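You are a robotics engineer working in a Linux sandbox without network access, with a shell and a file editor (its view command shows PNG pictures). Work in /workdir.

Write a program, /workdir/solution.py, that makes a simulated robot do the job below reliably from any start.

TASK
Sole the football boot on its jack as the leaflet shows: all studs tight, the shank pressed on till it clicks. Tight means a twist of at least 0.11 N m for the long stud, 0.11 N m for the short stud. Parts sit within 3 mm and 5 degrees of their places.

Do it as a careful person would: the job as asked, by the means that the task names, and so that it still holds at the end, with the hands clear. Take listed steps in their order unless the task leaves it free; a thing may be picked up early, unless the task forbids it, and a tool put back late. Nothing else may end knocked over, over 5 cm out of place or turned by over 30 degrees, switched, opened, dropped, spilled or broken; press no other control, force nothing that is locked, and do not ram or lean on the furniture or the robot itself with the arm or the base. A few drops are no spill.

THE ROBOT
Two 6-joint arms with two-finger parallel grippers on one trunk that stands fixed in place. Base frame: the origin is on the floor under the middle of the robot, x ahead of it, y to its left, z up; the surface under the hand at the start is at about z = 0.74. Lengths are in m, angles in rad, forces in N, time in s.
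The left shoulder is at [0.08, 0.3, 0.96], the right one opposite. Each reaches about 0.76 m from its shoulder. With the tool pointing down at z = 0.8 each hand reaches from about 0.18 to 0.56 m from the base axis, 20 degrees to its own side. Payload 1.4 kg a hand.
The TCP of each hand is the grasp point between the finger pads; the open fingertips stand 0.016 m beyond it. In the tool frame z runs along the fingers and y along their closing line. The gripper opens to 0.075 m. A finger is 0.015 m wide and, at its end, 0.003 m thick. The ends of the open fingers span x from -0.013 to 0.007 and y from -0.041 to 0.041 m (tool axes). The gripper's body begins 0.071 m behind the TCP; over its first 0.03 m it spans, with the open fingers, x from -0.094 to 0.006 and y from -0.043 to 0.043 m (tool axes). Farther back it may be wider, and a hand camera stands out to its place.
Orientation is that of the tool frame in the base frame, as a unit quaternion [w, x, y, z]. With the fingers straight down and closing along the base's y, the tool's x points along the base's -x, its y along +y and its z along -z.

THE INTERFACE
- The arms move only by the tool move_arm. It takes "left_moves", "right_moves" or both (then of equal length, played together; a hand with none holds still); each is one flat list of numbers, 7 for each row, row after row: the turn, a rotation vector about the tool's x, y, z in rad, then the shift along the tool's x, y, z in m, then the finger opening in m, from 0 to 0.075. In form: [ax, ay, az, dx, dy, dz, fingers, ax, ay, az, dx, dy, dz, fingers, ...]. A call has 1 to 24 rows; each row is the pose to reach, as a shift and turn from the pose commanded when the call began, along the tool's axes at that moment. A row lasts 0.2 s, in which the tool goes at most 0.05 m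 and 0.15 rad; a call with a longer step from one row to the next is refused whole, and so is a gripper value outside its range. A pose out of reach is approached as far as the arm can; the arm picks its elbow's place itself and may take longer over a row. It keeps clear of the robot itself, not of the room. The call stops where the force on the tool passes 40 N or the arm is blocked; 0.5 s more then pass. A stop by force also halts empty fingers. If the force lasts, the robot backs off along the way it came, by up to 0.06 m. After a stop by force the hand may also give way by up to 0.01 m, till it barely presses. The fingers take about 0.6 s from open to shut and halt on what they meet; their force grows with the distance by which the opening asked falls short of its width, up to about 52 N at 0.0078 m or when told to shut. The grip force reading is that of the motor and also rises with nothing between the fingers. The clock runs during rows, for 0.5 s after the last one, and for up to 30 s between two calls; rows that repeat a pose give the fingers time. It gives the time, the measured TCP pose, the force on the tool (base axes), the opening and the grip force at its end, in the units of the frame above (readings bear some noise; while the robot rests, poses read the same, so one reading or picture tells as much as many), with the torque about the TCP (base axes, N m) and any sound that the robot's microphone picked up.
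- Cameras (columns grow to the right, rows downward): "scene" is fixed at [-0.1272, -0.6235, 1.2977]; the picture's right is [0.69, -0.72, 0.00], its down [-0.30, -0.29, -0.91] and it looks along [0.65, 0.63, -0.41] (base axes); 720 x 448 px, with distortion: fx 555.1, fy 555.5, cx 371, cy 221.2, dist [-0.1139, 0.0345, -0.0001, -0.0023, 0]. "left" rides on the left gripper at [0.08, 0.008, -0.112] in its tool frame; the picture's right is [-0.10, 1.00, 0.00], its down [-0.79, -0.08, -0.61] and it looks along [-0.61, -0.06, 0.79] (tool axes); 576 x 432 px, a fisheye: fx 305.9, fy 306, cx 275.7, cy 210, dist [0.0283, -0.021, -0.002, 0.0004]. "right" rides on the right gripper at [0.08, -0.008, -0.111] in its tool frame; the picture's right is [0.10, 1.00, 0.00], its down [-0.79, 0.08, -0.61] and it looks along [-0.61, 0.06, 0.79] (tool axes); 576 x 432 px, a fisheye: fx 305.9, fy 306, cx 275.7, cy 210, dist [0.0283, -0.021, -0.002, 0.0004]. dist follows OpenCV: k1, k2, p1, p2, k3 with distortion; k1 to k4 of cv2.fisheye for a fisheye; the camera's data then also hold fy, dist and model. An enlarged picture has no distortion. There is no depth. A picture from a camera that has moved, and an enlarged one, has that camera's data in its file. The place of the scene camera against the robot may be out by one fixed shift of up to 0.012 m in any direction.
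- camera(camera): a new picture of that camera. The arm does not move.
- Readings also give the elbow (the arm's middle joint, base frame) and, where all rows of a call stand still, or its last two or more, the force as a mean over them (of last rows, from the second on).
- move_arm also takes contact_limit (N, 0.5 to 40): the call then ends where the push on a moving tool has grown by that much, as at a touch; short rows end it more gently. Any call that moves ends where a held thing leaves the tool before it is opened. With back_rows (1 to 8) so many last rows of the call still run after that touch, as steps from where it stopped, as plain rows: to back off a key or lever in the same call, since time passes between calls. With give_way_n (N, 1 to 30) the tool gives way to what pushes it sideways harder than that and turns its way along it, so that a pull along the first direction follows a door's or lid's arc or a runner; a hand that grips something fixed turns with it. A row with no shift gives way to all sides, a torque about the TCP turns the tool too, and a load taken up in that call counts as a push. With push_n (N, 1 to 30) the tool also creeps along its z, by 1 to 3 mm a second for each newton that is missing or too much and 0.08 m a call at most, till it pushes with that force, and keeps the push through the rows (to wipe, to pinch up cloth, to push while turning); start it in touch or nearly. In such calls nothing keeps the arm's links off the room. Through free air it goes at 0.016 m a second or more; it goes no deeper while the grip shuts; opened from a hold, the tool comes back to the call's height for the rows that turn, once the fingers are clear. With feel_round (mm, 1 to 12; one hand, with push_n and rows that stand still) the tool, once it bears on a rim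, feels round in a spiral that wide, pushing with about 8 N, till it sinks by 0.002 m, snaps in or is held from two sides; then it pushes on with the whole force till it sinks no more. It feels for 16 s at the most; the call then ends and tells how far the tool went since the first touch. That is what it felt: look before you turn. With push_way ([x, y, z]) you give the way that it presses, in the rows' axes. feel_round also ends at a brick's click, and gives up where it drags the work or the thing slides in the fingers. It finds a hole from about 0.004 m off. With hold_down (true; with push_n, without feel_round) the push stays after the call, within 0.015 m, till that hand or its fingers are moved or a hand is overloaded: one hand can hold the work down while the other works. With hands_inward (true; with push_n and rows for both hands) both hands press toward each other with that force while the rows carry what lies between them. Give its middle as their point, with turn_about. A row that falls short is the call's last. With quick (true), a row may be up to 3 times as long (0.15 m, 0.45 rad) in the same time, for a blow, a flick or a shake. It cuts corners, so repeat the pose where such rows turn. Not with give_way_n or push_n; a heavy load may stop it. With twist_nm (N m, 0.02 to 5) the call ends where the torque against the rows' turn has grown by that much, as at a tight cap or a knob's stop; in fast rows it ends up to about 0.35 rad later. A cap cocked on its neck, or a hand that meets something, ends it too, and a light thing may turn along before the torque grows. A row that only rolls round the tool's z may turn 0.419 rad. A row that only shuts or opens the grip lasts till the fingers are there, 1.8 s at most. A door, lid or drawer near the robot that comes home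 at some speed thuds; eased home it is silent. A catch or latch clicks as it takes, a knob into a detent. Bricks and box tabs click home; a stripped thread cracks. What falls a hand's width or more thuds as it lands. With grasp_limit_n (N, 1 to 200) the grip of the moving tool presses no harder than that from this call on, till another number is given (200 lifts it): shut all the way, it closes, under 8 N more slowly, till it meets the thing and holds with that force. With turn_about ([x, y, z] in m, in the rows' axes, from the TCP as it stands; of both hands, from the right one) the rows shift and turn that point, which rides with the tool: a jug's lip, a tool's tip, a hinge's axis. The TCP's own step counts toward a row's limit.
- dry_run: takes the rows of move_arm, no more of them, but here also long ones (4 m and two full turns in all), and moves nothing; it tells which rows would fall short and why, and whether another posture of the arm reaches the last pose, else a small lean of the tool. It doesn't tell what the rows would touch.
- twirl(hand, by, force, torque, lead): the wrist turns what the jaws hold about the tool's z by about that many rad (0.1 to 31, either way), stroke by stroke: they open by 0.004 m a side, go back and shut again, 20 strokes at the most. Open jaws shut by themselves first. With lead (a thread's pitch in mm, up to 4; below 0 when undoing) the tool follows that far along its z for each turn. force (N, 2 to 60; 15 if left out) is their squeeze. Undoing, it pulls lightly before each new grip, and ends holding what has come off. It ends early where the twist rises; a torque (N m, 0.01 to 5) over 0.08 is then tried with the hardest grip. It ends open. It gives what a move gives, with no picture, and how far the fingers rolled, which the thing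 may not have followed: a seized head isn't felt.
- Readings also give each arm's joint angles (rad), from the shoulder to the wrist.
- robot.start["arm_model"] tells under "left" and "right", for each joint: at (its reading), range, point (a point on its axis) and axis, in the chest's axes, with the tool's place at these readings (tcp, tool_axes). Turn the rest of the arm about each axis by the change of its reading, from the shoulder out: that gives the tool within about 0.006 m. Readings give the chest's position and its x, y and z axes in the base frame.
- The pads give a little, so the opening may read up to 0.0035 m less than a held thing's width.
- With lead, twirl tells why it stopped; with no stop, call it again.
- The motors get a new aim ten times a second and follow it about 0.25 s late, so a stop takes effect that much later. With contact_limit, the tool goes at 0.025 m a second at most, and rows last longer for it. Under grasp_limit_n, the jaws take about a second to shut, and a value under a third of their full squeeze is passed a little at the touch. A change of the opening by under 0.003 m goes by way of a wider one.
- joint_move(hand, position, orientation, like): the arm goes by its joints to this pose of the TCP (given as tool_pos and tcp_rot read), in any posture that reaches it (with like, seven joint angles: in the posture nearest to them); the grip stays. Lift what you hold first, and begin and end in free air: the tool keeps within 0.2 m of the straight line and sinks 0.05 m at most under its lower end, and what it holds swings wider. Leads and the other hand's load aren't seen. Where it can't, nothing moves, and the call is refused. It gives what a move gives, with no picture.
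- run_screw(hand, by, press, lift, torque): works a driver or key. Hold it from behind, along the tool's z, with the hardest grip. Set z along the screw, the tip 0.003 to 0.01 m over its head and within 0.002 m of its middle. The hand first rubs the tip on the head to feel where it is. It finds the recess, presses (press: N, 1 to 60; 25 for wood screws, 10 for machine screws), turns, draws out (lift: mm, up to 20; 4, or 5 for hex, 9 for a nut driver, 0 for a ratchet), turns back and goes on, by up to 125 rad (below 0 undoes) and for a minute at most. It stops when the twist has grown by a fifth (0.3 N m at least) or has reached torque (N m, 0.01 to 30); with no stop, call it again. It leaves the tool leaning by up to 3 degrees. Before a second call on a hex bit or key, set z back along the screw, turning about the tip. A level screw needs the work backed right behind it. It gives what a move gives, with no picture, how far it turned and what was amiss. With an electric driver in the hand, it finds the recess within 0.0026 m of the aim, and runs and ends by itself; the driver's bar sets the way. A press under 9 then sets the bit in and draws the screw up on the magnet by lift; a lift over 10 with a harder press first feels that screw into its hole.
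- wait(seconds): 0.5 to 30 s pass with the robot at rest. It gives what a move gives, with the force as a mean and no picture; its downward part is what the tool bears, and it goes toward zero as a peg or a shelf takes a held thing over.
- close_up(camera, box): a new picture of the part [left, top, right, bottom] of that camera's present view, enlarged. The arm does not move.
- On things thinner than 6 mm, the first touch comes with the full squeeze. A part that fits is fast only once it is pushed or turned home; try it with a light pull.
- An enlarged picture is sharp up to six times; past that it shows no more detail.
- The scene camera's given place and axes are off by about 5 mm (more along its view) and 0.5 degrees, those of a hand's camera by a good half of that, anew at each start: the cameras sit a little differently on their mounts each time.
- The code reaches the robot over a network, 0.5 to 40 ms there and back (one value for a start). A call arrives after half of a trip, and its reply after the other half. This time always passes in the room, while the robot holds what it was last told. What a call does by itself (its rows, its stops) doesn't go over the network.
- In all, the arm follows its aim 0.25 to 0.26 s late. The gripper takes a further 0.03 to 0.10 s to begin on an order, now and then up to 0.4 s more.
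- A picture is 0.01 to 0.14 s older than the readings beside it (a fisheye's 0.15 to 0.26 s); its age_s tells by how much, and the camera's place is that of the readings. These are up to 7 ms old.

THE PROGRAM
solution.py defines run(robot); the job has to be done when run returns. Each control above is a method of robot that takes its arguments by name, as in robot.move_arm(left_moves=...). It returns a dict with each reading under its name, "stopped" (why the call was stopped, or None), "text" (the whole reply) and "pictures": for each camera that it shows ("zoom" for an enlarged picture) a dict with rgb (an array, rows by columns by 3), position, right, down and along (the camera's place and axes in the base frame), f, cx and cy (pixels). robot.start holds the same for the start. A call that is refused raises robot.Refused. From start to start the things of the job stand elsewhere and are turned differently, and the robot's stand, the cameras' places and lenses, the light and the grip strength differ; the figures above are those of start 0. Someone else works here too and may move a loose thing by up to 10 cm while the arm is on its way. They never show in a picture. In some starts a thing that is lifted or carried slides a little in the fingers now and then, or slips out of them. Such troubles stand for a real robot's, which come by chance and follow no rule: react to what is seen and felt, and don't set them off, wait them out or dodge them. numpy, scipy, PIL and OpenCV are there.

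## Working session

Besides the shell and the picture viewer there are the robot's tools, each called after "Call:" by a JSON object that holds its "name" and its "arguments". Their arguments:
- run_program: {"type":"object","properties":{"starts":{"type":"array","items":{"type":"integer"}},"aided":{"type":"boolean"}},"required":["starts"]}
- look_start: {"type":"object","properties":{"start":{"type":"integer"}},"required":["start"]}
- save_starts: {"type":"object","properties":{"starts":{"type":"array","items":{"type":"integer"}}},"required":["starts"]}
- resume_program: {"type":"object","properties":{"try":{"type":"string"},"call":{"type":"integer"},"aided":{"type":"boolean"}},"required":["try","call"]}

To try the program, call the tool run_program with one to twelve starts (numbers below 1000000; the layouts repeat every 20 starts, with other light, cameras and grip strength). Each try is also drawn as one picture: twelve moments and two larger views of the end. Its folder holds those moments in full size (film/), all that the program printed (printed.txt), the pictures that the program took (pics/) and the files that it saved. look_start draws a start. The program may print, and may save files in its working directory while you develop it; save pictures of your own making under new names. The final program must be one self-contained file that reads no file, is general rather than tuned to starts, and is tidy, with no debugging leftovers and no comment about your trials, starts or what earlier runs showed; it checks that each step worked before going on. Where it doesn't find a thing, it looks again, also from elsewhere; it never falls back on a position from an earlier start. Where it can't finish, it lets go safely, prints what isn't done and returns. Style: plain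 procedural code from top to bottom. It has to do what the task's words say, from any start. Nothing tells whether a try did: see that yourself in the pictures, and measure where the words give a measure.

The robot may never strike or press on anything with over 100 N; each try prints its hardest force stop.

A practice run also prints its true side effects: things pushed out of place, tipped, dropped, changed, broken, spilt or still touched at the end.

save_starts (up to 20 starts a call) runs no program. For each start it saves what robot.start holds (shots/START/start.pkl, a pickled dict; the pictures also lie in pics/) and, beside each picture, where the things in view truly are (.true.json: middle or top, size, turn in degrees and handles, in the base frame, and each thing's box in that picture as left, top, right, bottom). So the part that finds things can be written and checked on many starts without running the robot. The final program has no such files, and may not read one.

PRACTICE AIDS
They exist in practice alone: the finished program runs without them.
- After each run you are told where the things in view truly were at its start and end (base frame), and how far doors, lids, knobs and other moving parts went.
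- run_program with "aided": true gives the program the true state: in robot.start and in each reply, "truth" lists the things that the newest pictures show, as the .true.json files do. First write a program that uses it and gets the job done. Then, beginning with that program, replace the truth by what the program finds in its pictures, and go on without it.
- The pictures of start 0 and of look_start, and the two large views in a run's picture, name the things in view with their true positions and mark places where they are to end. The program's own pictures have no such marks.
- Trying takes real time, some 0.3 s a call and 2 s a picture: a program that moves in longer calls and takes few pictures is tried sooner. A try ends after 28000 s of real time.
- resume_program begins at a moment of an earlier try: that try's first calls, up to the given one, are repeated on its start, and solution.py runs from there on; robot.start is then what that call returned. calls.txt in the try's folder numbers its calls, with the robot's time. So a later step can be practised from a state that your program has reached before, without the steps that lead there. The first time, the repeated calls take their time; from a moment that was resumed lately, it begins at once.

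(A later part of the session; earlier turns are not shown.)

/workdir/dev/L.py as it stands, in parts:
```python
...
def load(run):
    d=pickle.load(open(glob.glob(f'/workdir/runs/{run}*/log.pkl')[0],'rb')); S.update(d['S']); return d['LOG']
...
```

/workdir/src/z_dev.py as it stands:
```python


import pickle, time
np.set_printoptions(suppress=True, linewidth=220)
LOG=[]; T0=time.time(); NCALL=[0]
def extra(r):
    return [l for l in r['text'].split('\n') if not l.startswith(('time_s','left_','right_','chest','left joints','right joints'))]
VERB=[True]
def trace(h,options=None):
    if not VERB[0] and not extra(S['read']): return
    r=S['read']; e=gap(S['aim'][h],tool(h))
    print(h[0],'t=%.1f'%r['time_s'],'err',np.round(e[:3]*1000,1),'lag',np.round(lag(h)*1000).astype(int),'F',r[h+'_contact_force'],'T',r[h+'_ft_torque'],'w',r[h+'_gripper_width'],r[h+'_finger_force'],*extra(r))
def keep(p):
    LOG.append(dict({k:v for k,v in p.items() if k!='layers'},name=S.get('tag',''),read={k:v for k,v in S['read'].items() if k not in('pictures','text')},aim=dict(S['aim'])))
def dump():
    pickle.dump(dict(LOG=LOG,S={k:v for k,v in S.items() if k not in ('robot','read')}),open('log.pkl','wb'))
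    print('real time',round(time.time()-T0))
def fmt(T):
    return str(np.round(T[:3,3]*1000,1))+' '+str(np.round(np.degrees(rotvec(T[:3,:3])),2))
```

View /workdir/dev/m1.png

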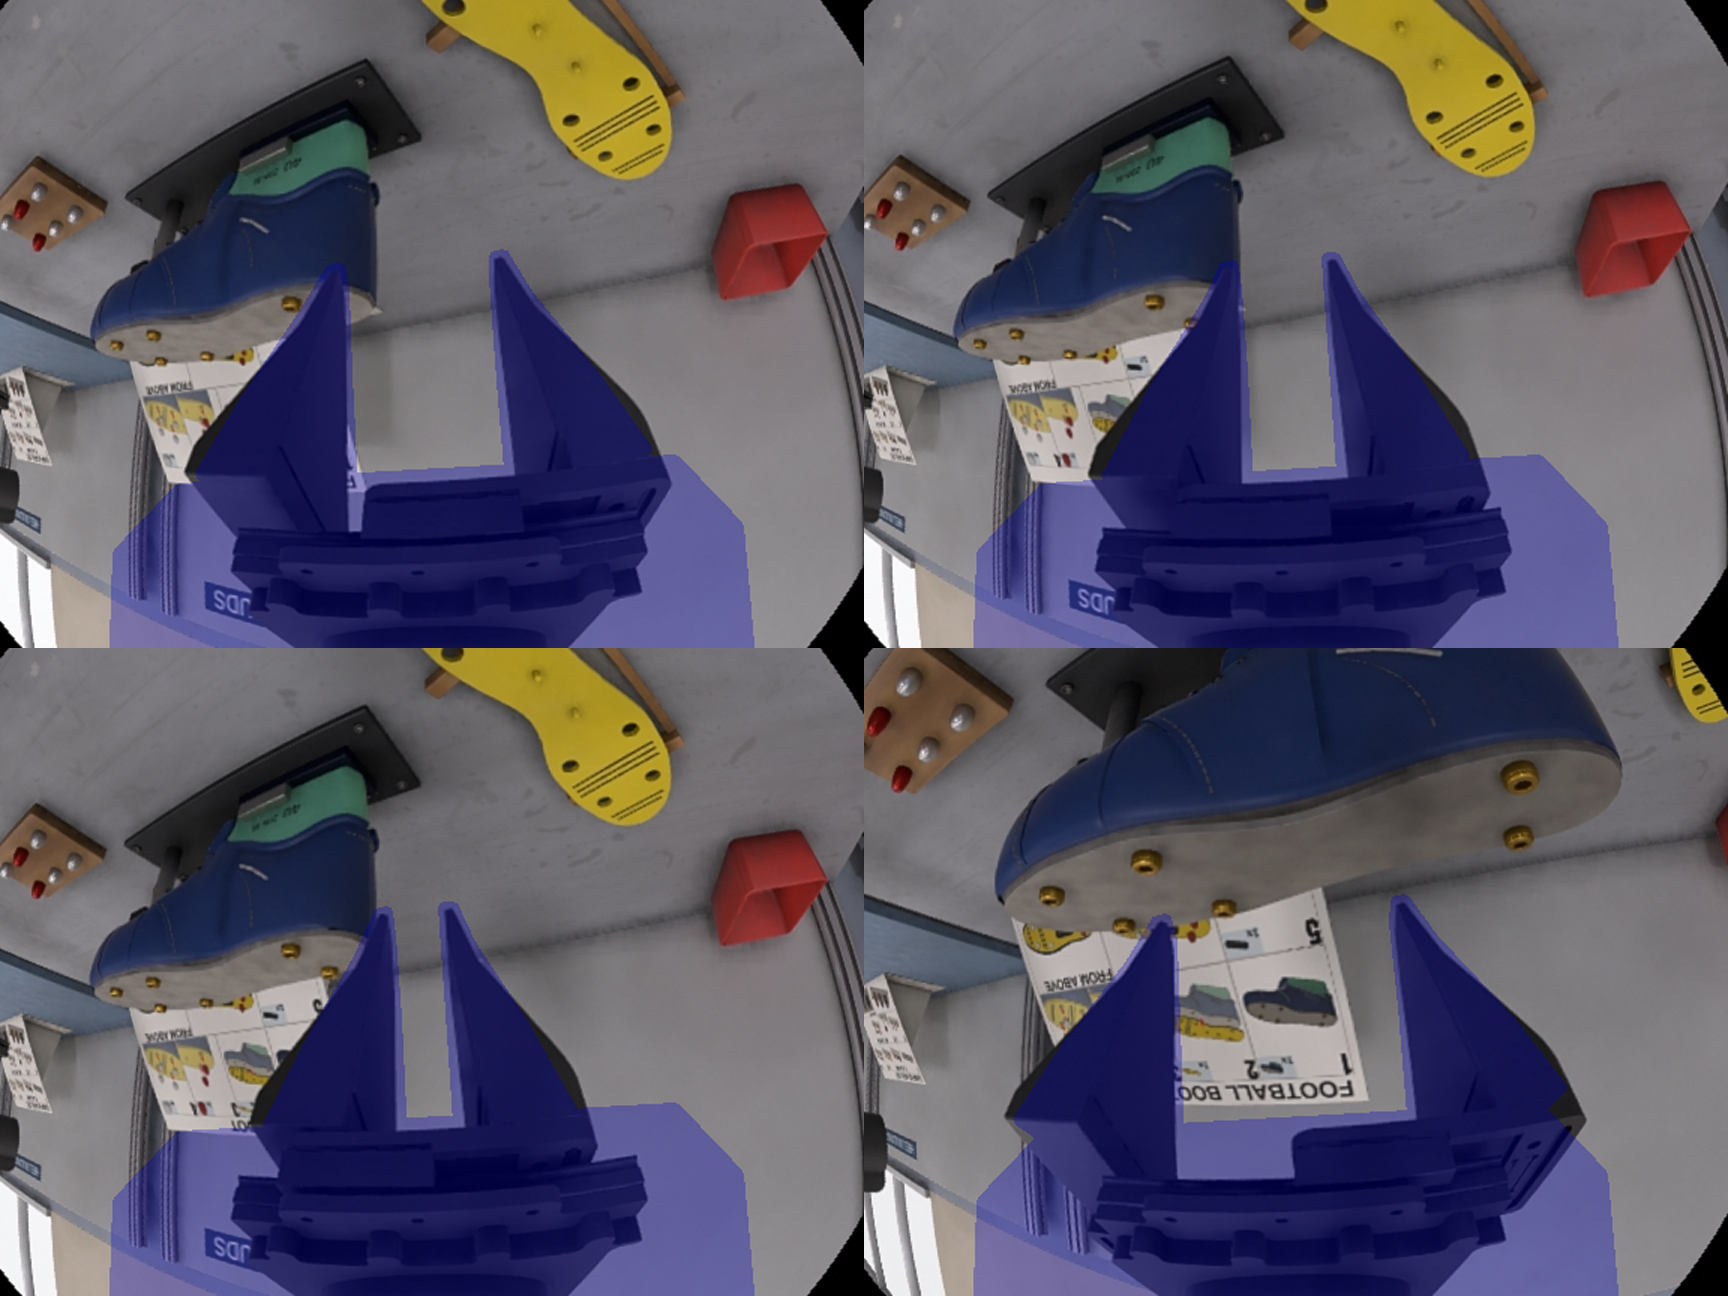

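```bash
cd /workdir && ls -la . src dev && cat build.sh && cat src/a_core.py
```

```text
.:
total 56
drwxr-xr-x  8 agent agent  4096 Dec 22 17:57 .
drwxr-xr-x 22 root  root   4096 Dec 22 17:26 ..
-rwxr-xr-x  1 agent agent    63 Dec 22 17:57 build.sh
drwxr-xr-x  2 agent agent  4096 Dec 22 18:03 dev
drwxr-xr-x  2 agent agent  4096 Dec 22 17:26 pics
drwxr-xr-x  7 agent agent  4096 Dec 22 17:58 runs
drwxr-xr-x 22 agent agent  4096 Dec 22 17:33 shots
-rw-r--r--  1 agent agent 20257 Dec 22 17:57 solution.py
drwxr-xr-x  2 agent agent  4096 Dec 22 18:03 src
drwxr-xr-x  3 agent agent  4096 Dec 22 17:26 start0

dev:
total 4664
drwxr-xr-x 2 agent agent    4096 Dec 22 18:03 .
drwxr-xr-x 8 agent agent    4096 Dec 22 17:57 ..
-rw-r--r-- 1 agent agent    1348 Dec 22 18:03 L.py
-rw-r--r-- 1 agent agent     911 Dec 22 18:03 a1.py
-rw-r--r-- 1 agent agent     807 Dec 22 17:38 e1.py
-rw-r--r-- 1 agent agent    1528 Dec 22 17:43 e2.py
-rw-r--r-- 1 agent agent    1538 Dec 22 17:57 e3.py
-rw-r--r-- 1 agent agent     801 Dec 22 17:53 f1.py
-rw-r--r-- 1 agent agent    2870 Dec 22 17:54 f2.py
-rw-r--r-- 1 agent agent     360 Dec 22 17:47 g1.py
-rw-r--r-- 1 agent agent    4796 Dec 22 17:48 g2.py
-rw-r--r-- 1 agent agent    3017 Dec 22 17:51 g3.py
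-rw-r--r-- 1 agent agent    2034 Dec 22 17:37 kin.py
-rw-r--r-- 1 agent agent    5477 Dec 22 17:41 lib0.py
-rw-r--r-- 1 agent agent 2432445 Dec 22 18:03 m1.png
-rw-r--r-- 1 agent agent 2241695 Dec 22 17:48 m2.png
-rw-r--r-- 1 agent agent     867 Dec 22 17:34 mont.py
-rw-r--r-- 1 agent agent     230 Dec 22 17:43 off.py
-rw-r--r-- 1 agent agent   13110 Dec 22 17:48 plate.pkl
-rw-r--r-- 1 agent agent     448 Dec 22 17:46 show.py
-rw-r--r-- 1 agent agent    3296 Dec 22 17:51 vis0.py

src:
total 36
drwxr-xr-x 2 agent agent  4096 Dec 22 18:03 .
drwxr-xr-x 8 agent agent  4096 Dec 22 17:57 ..
-rw-r--r-- 1 agent agent  6648 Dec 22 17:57 a_core.py
-rw-r--r-- 1 agent agent 11015 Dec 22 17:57 b_cam.py
-rw-r--r-- 1 agent agent   617 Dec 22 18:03 c_boot.py
-rw-r--r-- 1 agent agent  1056 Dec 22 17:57 z_dev.py
#!/bin/bash
cat src/[a-y]_*.py src/z_dev.py "$@" > solution.py
import numpy as np
import cv2
from scipy import ndimage as ndi
from scipy.spatial.transform import Rotation

HANDS = ("left", "right")
JOINTS = [0, 1, 3, 4, 5, 6]          # the third entry of the readings is no joint
S = {}                               # robot, newest readings, commands, calibration


class Failed(Exception):
    """A step that could not be done."""


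# ---------------------------------------------------------------- poses

def rot(v):
    return cv2.Rodrigues(np.asarray(v, float))[0]


def rotvec(R):
    return Rotation.from_matrix(R).as_rotvec()


def frame(R=np.eye(3), t=(0, 0, 0)):
    T = np.eye(4)
    T[:3, :3], T[:3, 3] = R, t
    return T


def shift(x=0.0, y=0.0, z=0.0):
    return frame(t=(x, y, z))


def spin(degrees):
    return frame(rot([0, 0, np.radians(degrees)]))


def inv(T):
    return frame(T[:3, :3].T, -T[:3, :3].T @ T[:3, 3])


def apply(T, X):
    return np.asarray(X, float) @ T[:3, :3].T + T[:3, 3]


def unit(v):
    return v / np.maximum(np.linalg.norm(v, axis=-1, keepdims=True), 1e-12)


def heading(T):
    return np.degrees(np.arctan2(T[1, 0], T[0, 0]))


def gap(A, B):
    """Shift and turn that lead from pose A to pose B, in the outer axes."""
    return np.r_[B[:3, 3] - A[:3, 3], rotvec(B[:3, :3] @ A[:3, :3].T)]


def nudge(T, d):
    return frame(rot(d[3:]) @ T[:3, :3], T[:3, 3] + d[:3])


def leaning(yaw, lean):
    """Tool axes with the fingers down, leaning forward (degrees) towards the heading yaw."""
    return spin(yaw) @ frame(rot([0, -np.radians(lean), 0]) @ np.diag([-1.0, 1.0, -1.0]))


def tool_at(point, yaw, lean):
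    return shift(*point) @ leaning(yaw, lean)


# ---------------------------------------------------------------- arm model

def forward(hand, q):
    """Tool pose and Jacobian at these six joint angles."""
    m = S["arm"][hand]
    R, t, axes, points = np.eye(3), np.zeros(3), [], []
    for angle, i in zip(q, JOINTS):
        a, p = np.array(m["axis"][i]), np.array(m["point"][i])
        axes.append(R @ a)
        points.append(R @ p + t)
        turn = rot(a * (angle - m["at"][i]))
        t, R = t + R @ (p - turn @ p), R @ turn
    tcp = R @ m["tcp"] + t
    C = S["chest"][:3, :3]
    J = np.c_[np.cross(axes, tcp - np.array(points)) @ C.T, np.array(axes) @ C.T].T
    return S["chest"] @ frame(R @ np.array(m["tool_axes"]).T, tcp), J


def solve(hand, T, q=None):
    """Joint angles for a pose, and the least room left to a joint's end (below 0: out of reach)."""
    m = S["arm"][hand]
    low, high = np.array(m["range"])[JOINTS].T
    low[2] = 0.35                    # keeps the elbow bent
    if q is None:
        q = np.array(m["at"])[JOINTS]
        x, y, _ = apply(inv(S["chest"]), T[:3, 3]) - m["point"][0]
        q[0] = np.arctan2(y, x) * m["axis"][0][2]
    weight = np.array([1, 1, 1, 0.3, 0.3, 0.3])
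    for _ in range(30):
        here, J = forward(hand, q)
        e, J = gap(here, T) * weight, J * weight[:, None]
        if np.linalg.norm(e) < 1e-4:
            return q, np.minimum(q - low, high - q).min()
        step = J.T @ np.linalg.solve(J @ J.T + 1e-4 * np.eye(6), e)
        q = np.clip(q + step * min(1, 0.4 / np.abs(step).max()), low, high)
    return q, -np.linalg.norm(e)


def room(hand, T):
    return solve(hand, T)[1]


# ---------------------------------------------------------------- readings and moves

def tool(hand):
    w, x, y, z = S["read"][hand + "_tcp_rot"]
    return frame(Rotation.from_quat([x, y, z, w]).as_matrix(), S["read"][hand + "_tool_pos"])


def joints(hand):
    return np.array(S["read"][hand + "_joint angles"])[JOINTS]


def width(hand):
    return S["read"][hand + "_gripper_width"]


def begin(robot):
    start = robot.start
    S.update(robot=robot, read=start, arm=start["arm_model"], lens={}, mount={}, eye={})
    S["chest"] = frame(np.array(start["chest axes"]).T, start["chest position"])
    S["aim"] = {hand: tool(hand) for hand in HANDS}
    S["opening"] = {hand: width(hand) for hand in HANDS}
    S["lag"] = {hand: np.array([[-4, -8, -9, -8, -6, -5], [4, 8, 9, 8, 6, 5]]) * 1e-3 for hand in HANDS}
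    for name, picture in start["pictures"].items():
        S["lens"][name] = {k: v for k, v in picture.items() if k != "rgb"}


def play(hand, poses, opening=None, **options):
    """Sends one row for each pose. Returns False if the robot ended the move early."""
    if opening is not None:
        S["opening"][hand] = opening
    for first in range(0, len(poses), 24):
        base, rows = inv(S["aim"][hand]), []
        for T in poses[first:first + 24]:
            D = base @ T
            rows += [*rotvec(D[:3, :3]), *D[:3, 3], S["opening"][hand]]
        S["read"] = S["robot"].move_arm(**{hand + "_moves": [float(v) for v in rows]}, **options)
        S["aim"][hand] = T
        trace(hand, options)  # DEV
        if S["read"]["stopped"] or "out of reach" in S["read"]["text"]:
            S["aim"][hand] = tool(hand)
            return False
    return True


def line(A, B, step=0.025, turn=0.1):
    """Poses from A (left out) to B on a straight way."""
    d = gap(A, B)
    n = int(max(1, np.ceil(np.linalg.norm(d[:3]) / step), np.ceil(np.linalg.norm(d[3:]) / turn)))
    return [nudge(A, d * k / n) for k in range(1, n + 1)]


def go(hand, T, opening=None, step=0.025, rest=1, **options):
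    return play(hand, line(S["aim"][hand], T, step) + [T] * rest, opening, **options)


def lag(hand):
    """How far each joint stands behind its command."""
    return np.linalg.solve(forward(hand, joints(hand))[1], gap(tool(hand), S["aim"][hand]))


def settle(hand, T, within=0.0004, tries=6):
    """Brings the tool's reading to T, adding to each joint's command what its friction holds back."""
    for _ in range(tries):
        before = tool(hand)
        e = gap(before, T)
        if np.linalg.norm(e[:3]) < within and np.linalg.norm(e[3:]) < 12 * within:
            return True
        J = forward(hand, joints(hand))[1]
        need = np.linalg.solve(J, e)
        small = np.abs(need) * np.maximum(np.linalg.norm(J[:3], axis=0), 0.1) < 0.3 * within
        side, known, index = (need > 0).astype(int), S["lag"][hand], np.arange(6)
        behind = lag(hand)
        ahead = np.where(need > 0, np.maximum(behind, known[1]), np.minimum(behind, known[0]))
        change = np.where(small, 0, need + ahead - behind)
        go(hand, nudge(S["aim"][hand], J @ change), step=0.004)
        moved = np.linalg.solve(J, gap(before, tool(hand)))
        learn = ~small & (moved * np.sign(need) > 0.001)
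        known[side[learn], index[learn]] = np.clip(lag(hand), -0.025, 0.025)[learn]
    return np.linalg.norm(gap(tool(hand), T)[:3]) < within
```

```bash
cd /workdir && cat src/b_cam.py src/c_boot.py src/z_dev.py dev/e3.py dev/L.py dev/mont.py
```

```text
# ---------------------------------------------------------------- cameras

def project(lens, X):
    """Pixels of points given in the camera's axes."""
    X = np.asarray(X, float)
    if lens.get("model") == "fisheye":
        r = np.maximum(np.linalg.norm(X[..., :2], axis=-1, keepdims=True), 1e-12)
        a, k = np.arctan2(r, X[..., 2:]), lens["dist"]
        x = X[..., :2] / r * a * np.polyval([k[3], k[2], k[1], k[0], 1], a * a)
    else:
        x = X[..., :2] / np.maximum(X[..., 2:], 1e-6)
        if lens.get("model") == "radial":
            k, r2 = lens["dist"], np.minimum((x * x).sum(-1, keepdims=True), 4)
            x = x * np.polyval([k[4], k[1], k[0], 1], r2)
    return x * [lens["f"], lens.get("fy", lens["f"])] + [lens["cx"], lens["cy"]]


def rays(lens, uv):
    """Unit rays in the camera's axes through these pixels."""
    x = (np.asarray(uv, float) - [lens["cx"], lens["cy"]]) / [lens["f"], lens.get("fy", lens["f"])]
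    if lens.get("model") != "fisheye":
        return unit(np.concatenate([x, np.ones_like(x[..., :1])], -1))
    r, k = np.linalg.norm(x, axis=-1, keepdims=True), lens["dist"]
    a = r
    for _ in range(8):
        a = r / np.polyval([k[3], k[2], k[1], k[0], 1], a * a)
    return np.concatenate([unit(x) * np.sin(a), np.cos(a)], -1)


def stated_pose(picture):
    U, _, V = np.linalg.svd(np.array([picture["right"], picture["down"], picture["along"]]).T)
    return frame(U @ V, picture["position"])


LIGHT, YELLOW, WARM, RED = range(4)


def develop(picture, camera):
    """Adds the camera's pose and the colour layers that edges are sought in."""
    r, g, b = cv2.split(picture["rgb"].astype(np.float32))
    layers = [0.3 * r + 0.59 * g + 0.11 * b, np.minimum(r, g) - b, r - b, r - np.maximum(g, b)]
    picture = dict(picture, camera=camera, T=stated_pose(picture),
                   layers=[cv2.GaussianBlur(a, (0, 0), 0.7) for a in layers])
    if camera in S["eye"]:
        picture["tool"] = picture["T"] @ inv(S["mount"][camera])
        picture["T"] = picture["tool"] @ S["eye"][camera]
        picture["width"] = width(camera)
    return picture


def look(camera):
    picture = develop(S["robot"].camera(camera=camera)["pictures"][camera], camera)
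    keep(picture)  # DEV
    return picture


def zoom(hand, point, radius):
    """Enlarged picture of the hand's camera round a point."""
    lens = S["lens"][hand]
    X = apply(inv(tool(hand) @ S["eye"][hand]), point)
    half = np.clip(lens["f"] * radius / np.linalg.norm(X), 40, 150)
    u, v = np.clip(project(lens, X), half, np.array(lens["size"]) - half)
    box = [int(round(a)) for a in (u - half, v - half, u + half, v + half)]
    picture = develop(S["robot"].close_up(camera=hand, box=box)["pictures"]["zoom"], hand)
    keep(picture)  # DEV
    return picture


def pixels(picture, X):
    return project(picture, apply(inv(picture["T"]), X))


def sample(layer, uv):
    return ndi.map_coordinates(layer, [uv[..., 1], uv[..., 0]], order=1, mode="nearest")


def on_level(picture, uv, z):
    """Points at height z that are seen at these pixels."""
    d, eye = rays(picture, uv) @ picture["T"][:3, :3].T, picture["T"][:3, 3]
    return eye + d * ((z - eye[2]) / np.minimum(d[..., 2:], -1e-3))


# ---------------------------------------------------------------- fitting outlines to pictures
# An outline is an array with one row for each edge point: place (3), tangent (3), outward
# direction (3), colour layer, and the sign of that layer's change in the outward direction.

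def outline(X, tangent, outward, layer, sign):
    n = len(X)
    return np.c_[X, unit(np.broadcast_to(tangent, (n, 3))), np.broadcast_to(outward, (n, 3)),
                 np.full(n, layer), np.full(n, sign)]


def segment(a, b, n, outward, layer, sign):
    a, b = np.array(a, float), np.array(b, float)
    return outline(np.linspace(a, b, n), b - a, np.array(outward, float), layer, sign)


def circle(centre, radius, layer, sign, n=20):
    a = np.arange(n) * 2 * np.pi / n
    u = np.c_[np.cos(a), np.sin(a), 0 * a]
    return outline(centre + radius * u, np.cross([0, 0, 1], u), u, layer, sign)


def silhouette(centre, profile, eye, layer, sign, n=24):
    """Outline of an upright, convex turned body; the profile lists (radius, height)."""
    profile = np.asarray(profile)
    view = unit(centre + np.array([0, 0, profile[:, 1].mean()]) - eye)
    across = unit(np.cross(view, [0, 0, 1]))
    a = (np.arange(n)[:, None] + 0.5) * 2 * np.pi / n
    out = np.cos(a) * across + np.sin(a) * np.cross(view, across)
    k = (np.linalg.norm(out[:, :2], axis=1)[:, None] * profile[:, 0] + out[:, 2:] * profile[:, 1]).argmax(1)
    X = centre + np.c_[unit(out[:, :2]) * profile[k, :1], profile[k, 1]]
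    return outline(X, np.cross(view, out), out, layer, sign)


def moved(T, O):
    return np.c_[apply(T, O[:, :3]), O[:, 3:6] @ T[:3, :3].T, O[:, 6:9] @ T[:3, :3].T, O[:, 9:]]


def drawn(picture, O):
    """Pixels and outward pixel normals of an outline given in the base frame."""
    at = pixels(picture, O[:, :3])
    t = unit(pixels(picture, O[:, :3] + 1e-4 * O[:, 3:6]) - at)
    n = np.c_[t[:, 1], -t[:, 0]]
    side = (n * (pixels(picture, O[:, :3] + 1e-4 * O[:, 6:9]) - at)).sum(1)
    return at, n * np.where(side < 0, -1, 1)[:, None]


def find_edges(picture, O, reach, hidden=None):
    """For each point: whether it is in view, whether an edge lies within reach pixels, that edge, its normal."""
    at, n = drawn(picture, O)
    offsets = np.arange(-reach - 1, reach + 1.01, 0.5)
    uv = at[:, None] + n[:, None] * offsets[:, None]
    rows, columns = picture["rgb"].shape[:2]
    in_view = ((uv > 1) & (uv < [columns - 2, rows - 2])).all((1, 2))
    in_view &= apply(inv(picture["T"]), O[:, :3])[:, 2] > 0.01
    if hidden is not None:
        in_view &= sample(hidden, at) == 0
    profile = np.zeros(uv.shape[:2])
    for layer in set(O[:, 9]):
        profile[O[:, 9] == layer] = sample(picture["layers"][int(layer)], uv[O[:, 9] == layer])
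    slope = (profile[:, 2:] - profile[:, :-2]) * O[:, 10:]
    peak = (slope[:, 1:-1] >= slope[:, 2:]) & (slope[:, 1:-1] > slope[:, :-2])
    score = peak * slope[:, 1:-1] * np.exp(-0.5 * (offsets[2:-2] / reach) ** 2)
    i, j = np.arange(len(O)), score.argmax(1)
    a, b, c = slope[i, j], slope[i, j + 1], slope[i, j + 2]
    d = offsets[j + 2] + 0.25 * np.clip((a - c) / np.minimum(a - 2 * b + c, -1e-6), -2, 2)
    return in_view, in_view & (score.max(1) > 2), at + n * d[:, None], n


def fit(pictures, W, model, reaches=(6, 4, 3, 2, 2), slack=(0.02, 0.02, 0.02, 0.1, 0.1, 0.1), hide=None):
    """Moves the pose W until the outline model(eye) lies on the pictures' edges.

    slack is how far W may be off, along and about its own axes. Returns the pose, the share of
    the visible points that found their edge, and the pose's covariance in its own axes.
    """
    prior, start = np.diag(1 / np.array(slack) ** 2), W
    hidden = [hide(p, W) if hide else None for p in pictures]
    for reach in reaches:
        found, seen = [], 0
        for picture, mask in zip(pictures, hidden):
            O = model(apply(inv(W), picture["T"][:3, 3]))
            scale = np.sqrt(picture["f"] / 300)
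            in_view, ok, edge, n = find_edges(picture, moved(W, O), np.ceil(reach * scale), mask)
            found.append((picture, O[ok, :3], edge[ok], n[ok], scale))
            seen += in_view.sum()
        for _ in range(4):
            rows, misses = [], []
            for picture, X, edge, n, scale in found:
                at = pixels(picture, apply(W, X))
                g = np.stack([((pixels(picture, apply(W, X + e)) - at) * n).sum(1) * 1e5
                              for e in np.eye(3) * 1e-5], 1)
                rows.append(np.c_[g, np.cross(X, g)] / scale)
                misses.append(((edge - at) * n).sum(1) / scale)
            A, miss = np.vstack(rows), np.concatenate(misses)
            weighted = A.T / (1 + (miss / (0.25 * reach)) ** 2)
            H = weighted @ A + prior
            step = np.linalg.solve(H, weighted @ miss - prior @ gap(np.eye(4), inv(start) @ W))
            W = W @ nudge(np.eye(4), step)
    return W, (np.abs(miss) < 1).sum() / max(seen, 12), np.linalg.inv(H)


# ---------------------------------------------------------------- the fingers in their own camera

def finger_outline(opening):
    one = np.vstack([segment((0.006, 0.0027, 0.0135), (0.006, 0.00545, -0.002), 10, (0, 1, 0), LIGHT, 1),
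                     segment((0.00535, 0.0014, 0.0155), (0.00535, 0.0026, 0.0155), 5, (1, 0, 0), LIGHT, 1),
                     segment((0.004, 0.0003, 0.016), (-0.002, 0.0003, 0.016), 5, (0, -1, 0), LIGHT, 1),
                     segment((-0.005, -0.00055, 0.012), (-0.022, -0.00065, -0.01), 10, (0, -1, 0), LIGHT, 1)])
    one[:, 1] += opening / 2
    return np.vstack([one, one * [1, -1, 1, 1, -1, 1, 1, -1, 1, 1, 1]])


def see_fingers(picture):
    """Shift of the open fingers against their stated place in the camera, and how well they were seen."""
    O = finger_outline(picture["width"])
    at, n = drawn(picture, moved(picture["tool"], O))
    steps = np.stack(np.meshgrid(np.arange(-20, 21), np.arange(-20, 21)), -1).reshape(-1, 1, 2)
    light = np.log(picture["layers"][LIGHT] + 10)
    contrast = sample(light, at + steps + 1.5 * n) - sample(light, at + steps - 1.5 * n)
    step = steps[np.clip(contrast, -0.25, 0.25).sum(1).argmax(), 0]
    away = np.linalg.norm(apply(picture["tool"], [0, 0, 0.016]) - picture["T"][:3, 3])
    guess = shift(*picture["T"][:3, :2] @ step * away / picture["f"]) @ picture["tool"]
    W, share, _ = fit([picture], guess, lambda eye: O, (5, 4, 3, 2, 2), (0.01, 0.01, 0.01, 1e-5, 1e-5, 1e-5))
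    return (inv(picture["tool"]) @ W)[:3, 3], share


def paint(mask, picture, X, margin):
    """Marks the convex hull of some points in a mask."""
    uv = cv2.convexHull(np.clip(pixels(picture, X), -4000, 4000).round().astype(np.int32))
    cv2.fillConvexPoly(mask, uv, 1)
    cv2.polylines(mask, [uv], True, 1, int(2 * margin * np.sqrt(picture["f"] / 300)))


FINGER = [[(0.006, 0, 0.016), (0.006, 0.003, 0.016), (-0.003, 0, 0.016), (0.006, 0.0065, -0.006),
           (0.006, -0.0005, -0.006), (-0.02, -0.0005, -0.006)],
          [(0.006, 0.0065, -0.006), (0.006, 0, -0.006), (-0.02, -0.0005, -0.006), (0.006, 0.016, -0.04),
           (0.006, 0, -0.04), (-0.046, 0, -0.04), (0.006, 0.021, -0.062), (-0.062, 0, -0.062)]]


def hand_mask(picture, W=None):
    """Pixels that the camera's own hand covers."""
    mask = np.zeros(picture["rgb"].shape[:2], np.uint8)
    if "tool" in picture:
        for side in (-1, 1):
            for part in FINGER:
                X = (np.array(part) + [0, picture["width"] / 2, 0]) * [1, side, 1]
                paint(mask, picture, apply(picture["tool"], X), 3)
        body = [(x, y, z) for x, z in ((-0.09, -0.058), (0.0, -0.062), (0.012, -0.085), (0.0, -0.13))
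                for y in np.linspace(-0.055, 0.055, 5)]
        paint(mask, picture, apply(picture["tool"], body), 3)
    return mask


# ---------------------------------------------------------------- the boot and its plate
# Both share one frame: x from heel to toe, z up, the origin amid the plate's upper face.

SOCKETS = np.array([[-98.2, 22.9, 0], [-98.2, -16.8, 0], [33.4, 30.2, 0], [33.4, -24.9, 0],
                    [89.4, 21.3, 0], [89.4, -26.6, 0]]) * 1e-3
SOCKET_PROFILE = np.array([[5.7, -5.2], [5.7, -1.4], [5.3, -0.4], [4.3, 0]]) * 1e-3
BORE = 0.0027


def socket_outline(eye):
    return np.vstack([part for c in SOCKETS for part in
                      (silhouette(c, SOCKET_PROFILE, eye, WARM, -1), circle(c, BORE, LIGHT, 1))])


import pickle, time
np.set_printoptions(suppress=True, linewidth=220)
LOG=[]; T0=time.time(); NCALL=[0]
def extra(r):
    return [l for l in r['text'].split('\n') if not l.startswith(('time_s','left_','right_','chest','left joints','right joints'))]
VERB=[True]
def trace(h,options=None):
    if not VERB[0] and not extra(S['read']): return
    r=S['read']; e=gap(S['aim'][h],tool(h))
    print(h[0],'t=%.1f'%r['time_s'],'err',np.round(e[:3]*1000,1),'lag',np.round(lag(h)*1000).astype(int),'F',r[h+'_contact_force'],'T',r[h+'_ft_torque'],'w',r[h+'_gripper_width'],r[h+'_finger_force'],*extra(r))
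def keep(p):
    LOG.append(dict({k:v for k,v in p.items() if k!='layers'},name=S.get('tag',''),read={k:v for k,v in S['read'].items() if k not in('pictures','text')},aim=dict(S['aim'])))
def dump():
    pickle.dump(dict(LOG=LOG,S={k:v for k,v in S.items() if k not in ('robot','read')}),open('log.pkl','wb'))
    print('real time',round(time.time()-T0))
def fmt(T):
    return str(np.round(T[:3,3]*1000,1))+' '+str(np.round(np.degrees(rotvec(T[:3,:3])),2))
def calib(hand):
    S['read']=S['robot'].wait(seconds=0.5)
    p=look(hand); S['mount'][hand]=inv(tool(hand))@p['T']; S['eye'][hand]=S['mount'][hand]; S['lens'][hand]['size']=p['rgb'].shape[1::-1]
    p=develop(p,hand); t,sh=see_fingers(p); print('fingers',t*1000,sh)
    S['eye'][hand]=shift(*-t)@S['mount'][hand]
def run(robot):
    begin(robot)
    for h in HANDS: calib(h)
    go('left',tool_at((.45,.3,.96),-20,30))
    # openings
    for w in (0.05,0.03,0.018,0.075):
        go('left',S['aim']['left'],w,rest=3); S['tag']='open'; look('left')
    S['tag']='err'
    A=tool_at((.52,.10,.95),-20,38)
    go('left',A); look('left')
    for d in ([.02,0,0,0,0,0],[-.02,0,0,0,0,0],[0,.02,0,0,0,0],[0,-.02,0,0,0,0],[0,0,0,0,0,.2],[0,0,0,0,0,-.2],[0,0,.02,0,0,0],[0,0,0,.15,0,0],[0,0,0,-.15,0,0]):
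        go('left',nudge(A,np.array(d))); go('left',A); look('left')
    print('settle')
    rng=np.random.default_rng(0)
    for k in range(8):
        B=nudge(A,np.r_[rng.normal(0,.0015,3),rng.normal(0,.003,3)])
        print(settle('left',B,0.0003),np.round(gap(B,tool('left'))*1000,1))
    for P in [(.52,.16,.95),(.52,.05,.95)]:
        for y in (20,0,-20,-40,-60):
            go('left',tool_at(P,y,38)); look('left')
    print('touch')
    S['tag']='touch'
    A=tool_at((.545,.10,.93),-20,38)
    go('left',A,0.02); look('left')
    for k in range(1,14):
        go('left',shift(z=-.003*k)@A); print(tool('left')[:3,3]); look('left')
        if S['read']['left_contact_force'][2]>22: break
    go('left',A); look('left')
    dump()
import sys,glob; sys.path.insert(0,'/workdir/dev')
exec(''.join(open(f).read() for f in sorted(glob.glob('/workdir/src/[a-z]_*.py'))))
from mont import mont
def load(run):
    d=pickle.load(open(glob.glob(f'/workdir/runs/{run}*/log.pkl')[0],'rb')); S.update(d['S']); return d['LOG']
def dev(p):
    r,g,b=cv2.split(p['rgb'].astype(np.float32)); q=develop({k:v for k,v in p.items()},'scene'); p=dict(p,layers=q['layers'])
    if 'read' in p: S['read']=p['read']
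    return p
def overlay(p,O=None,k=2,mask=None,pts=None,crop=None):
    im=p['rgb'][:,:,::-1].copy()
    if mask is not None: im[mask>0]=(im[mask>0]*.7+np.array([60,0,0])).astype(np.uint8)
    o=np.zeros(2)
    if crop is not None:
        c,hw=crop; hw=np.broadcast_to(hw,2); o=np.clip(np.round(c-hw),0,np.array(im.shape[1::-1])-2*hw).astype(int); im=im[o[1]:o[1]+2*hw[1],o[0]:o[0]+2*hw[0]]
    im=cv2.resize(im,None,fx=k,fy=k,interpolation=cv2.INTER_CUBIC)
    if O is not None:
        for q in pixels(p,O[:,:3]): cv2.circle(im,tuple(((q-o+.5)*k-.5).round().astype(int).clip(-9999,9999)),1,(255,255,0),-1)
    if pts is not None:
        for q in pts: cv2.circle(im,tuple(((q-o+.5)*k-.5).round().astype(int).clip(-9999,9999)),2,(255,0,255),-1)
    return im
def offline(s=0):
    class R0: start=pickle.load(open(f'/workdir/shots/{s}/start.pkl','rb'))
    begin(R0); return R0.start
import sys, cv2, numpy as np
def mont(files, out, cols=3, scale=1.0, labels=None):
    ims=[cv2.imread(f) if isinstance(f,str) else f for f in files]
    ims=[cv2.resize(i,None,fx=scale,fy=scale,interpolation=cv2.INTER_AREA if scale<1 else cv2.INTER_CUBIC) for i in ims]
    h=max(i.shape[0] for i in ims); w=max(i.shape[1] for i in ims)
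    rows=(len(ims)+cols-1)//cols
    M=np.zeros((rows*h,cols*w,3),np.uint8)
    for k,i in enumerate(ims):
        if i.ndim==2: i=cv2.cvtColor(i,cv2.COLOR_GRAY2BGR)
        r,c=divmod(k,cols); M[r*h:r*h+i.shape[0],c*w:c*w+i.shape[1]]=i
        if labels: cv2.putText(M,str(labels[k]),(c*w+4,r*h+16),cv2.FONT_HERSHEY_SIMPLEX,0.5,(0,255,255),1)
    cv2.imwrite(out,M)
if __name__=='__main__':
    out=sys.argv[1]; cols=int(sys.argv[2]); sc=float(sys.argv[3]); fs=sys.argv[4:]
    mont(fs,out,cols,sc,labels=[f[-28:] for f in fs])
```

View /workdir/start0/pics/000_scene.png

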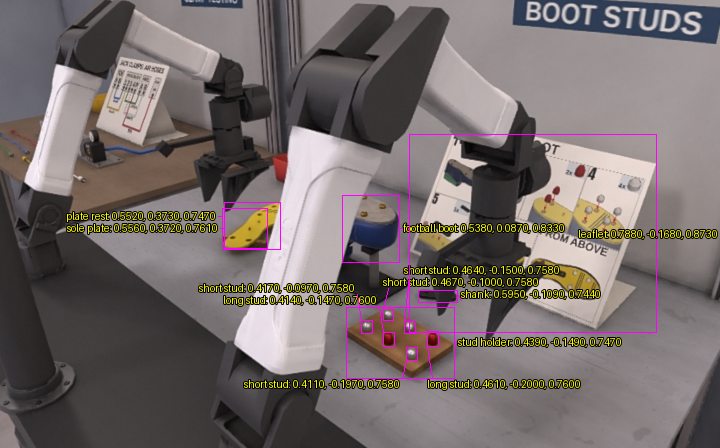

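```bash
cd /workdir && ls runs/* shots/0 pics | head -80; python3 dev/mont.py dev/m1.png 2 1.3 start0/pics/000_left.png start0/pics/000_right.png; python3 -c "
import pickle
d=pickle.load(open('shots/0/start.pkl','rb'))
print(d.keys())
import json
print(json.dumps(d['arm_model']['left']))
"; cat shots/0/*scene.true.json 2>/dev/null | head -c 3500; ls shots/0/*
```

```text
pics:

runs/002_start8:
calls.txt
film
film.png
pics
printed.txt
solution.py

runs/003_start0:
calls.txt
film
film.png
log.pkl
pics
printed.txt
solution.py

runs/004_start0:
film
film.png
pics
printed.txt
solution.py

runs/005_start0:
calls.txt
film
film.png
log.pkl
pics
printed.txt
solution.py

runs/006_start0:
calls.txt
film
film.png
log.pkl
pics
printed.txt
solution.py

shots/0:
pics
start.pkl
dict_keys(['stopped', 'text', 'time_s', 'left_tool_pos', 'left_tcp_rot', 'left_contact_force', 'left_ft_torque', 'left_gripper_width', 'left_finger_force', 'left_joint angles', 'left_elbow', 'right_tool_pos', 'right_tcp_rot', 'right_contact_force', 'right_ft_torque', 'right_gripper_width', 'right_finger_force', 'right_joint angles', 'right_elbow', 'chest position', 'chest axes', 'pictures', 'arm_model'])
{"at": [0.00349, 0.4674, 0.0, 1.62926, 1.04371, 1.57499, -0.00401], "range": [[-2.58309, 3.01942], [-1.53589, 2.05949], [0.0, 0.0], [0.03491, 3.05433], [-1.53589, 1.53589], [0.03491, 3.10669], [-2.05949, 2.05949]], "point": [[0.06, 0.3, -0.0409], [0.08, 0.2999, 0.0], [0.08, 0.2999, 0.0], [0.199, 0.2995, 0.2357], [0.441, 0.2986, 0.1646], [0.4806, 0.2985, 0.0906], [0.4411, 0.2988, 0.0553]], "axis": [[0.0, 0.0, -1.0], [0.0035, 1.0, 0.0], [0.0, 0.0, 0.0], [0.0035, 1.0, 0.0], [0.0035, 1.0, 0.0], [1.0, -0.0035, 0.0011], [-0.0011, -0.0041, 1.0]], "slides": [false, false, false, false, false, false, false], "tcp": [0.3972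, 0.2997, -0.0758], "tool_axes": [[-1.0, 0.0076, -0.0011], [0.0076, 1.0, 0.0041], [0.0011, 0.0041, -1.0]]}
shots/0/start.pkl

shots/0/pics:
000_left.json
000_left.png
000_left.true.json
000_right.json
000_right.png
000_right.true.json
000_scene.json
000_scene.png
000_scene.true.json
```

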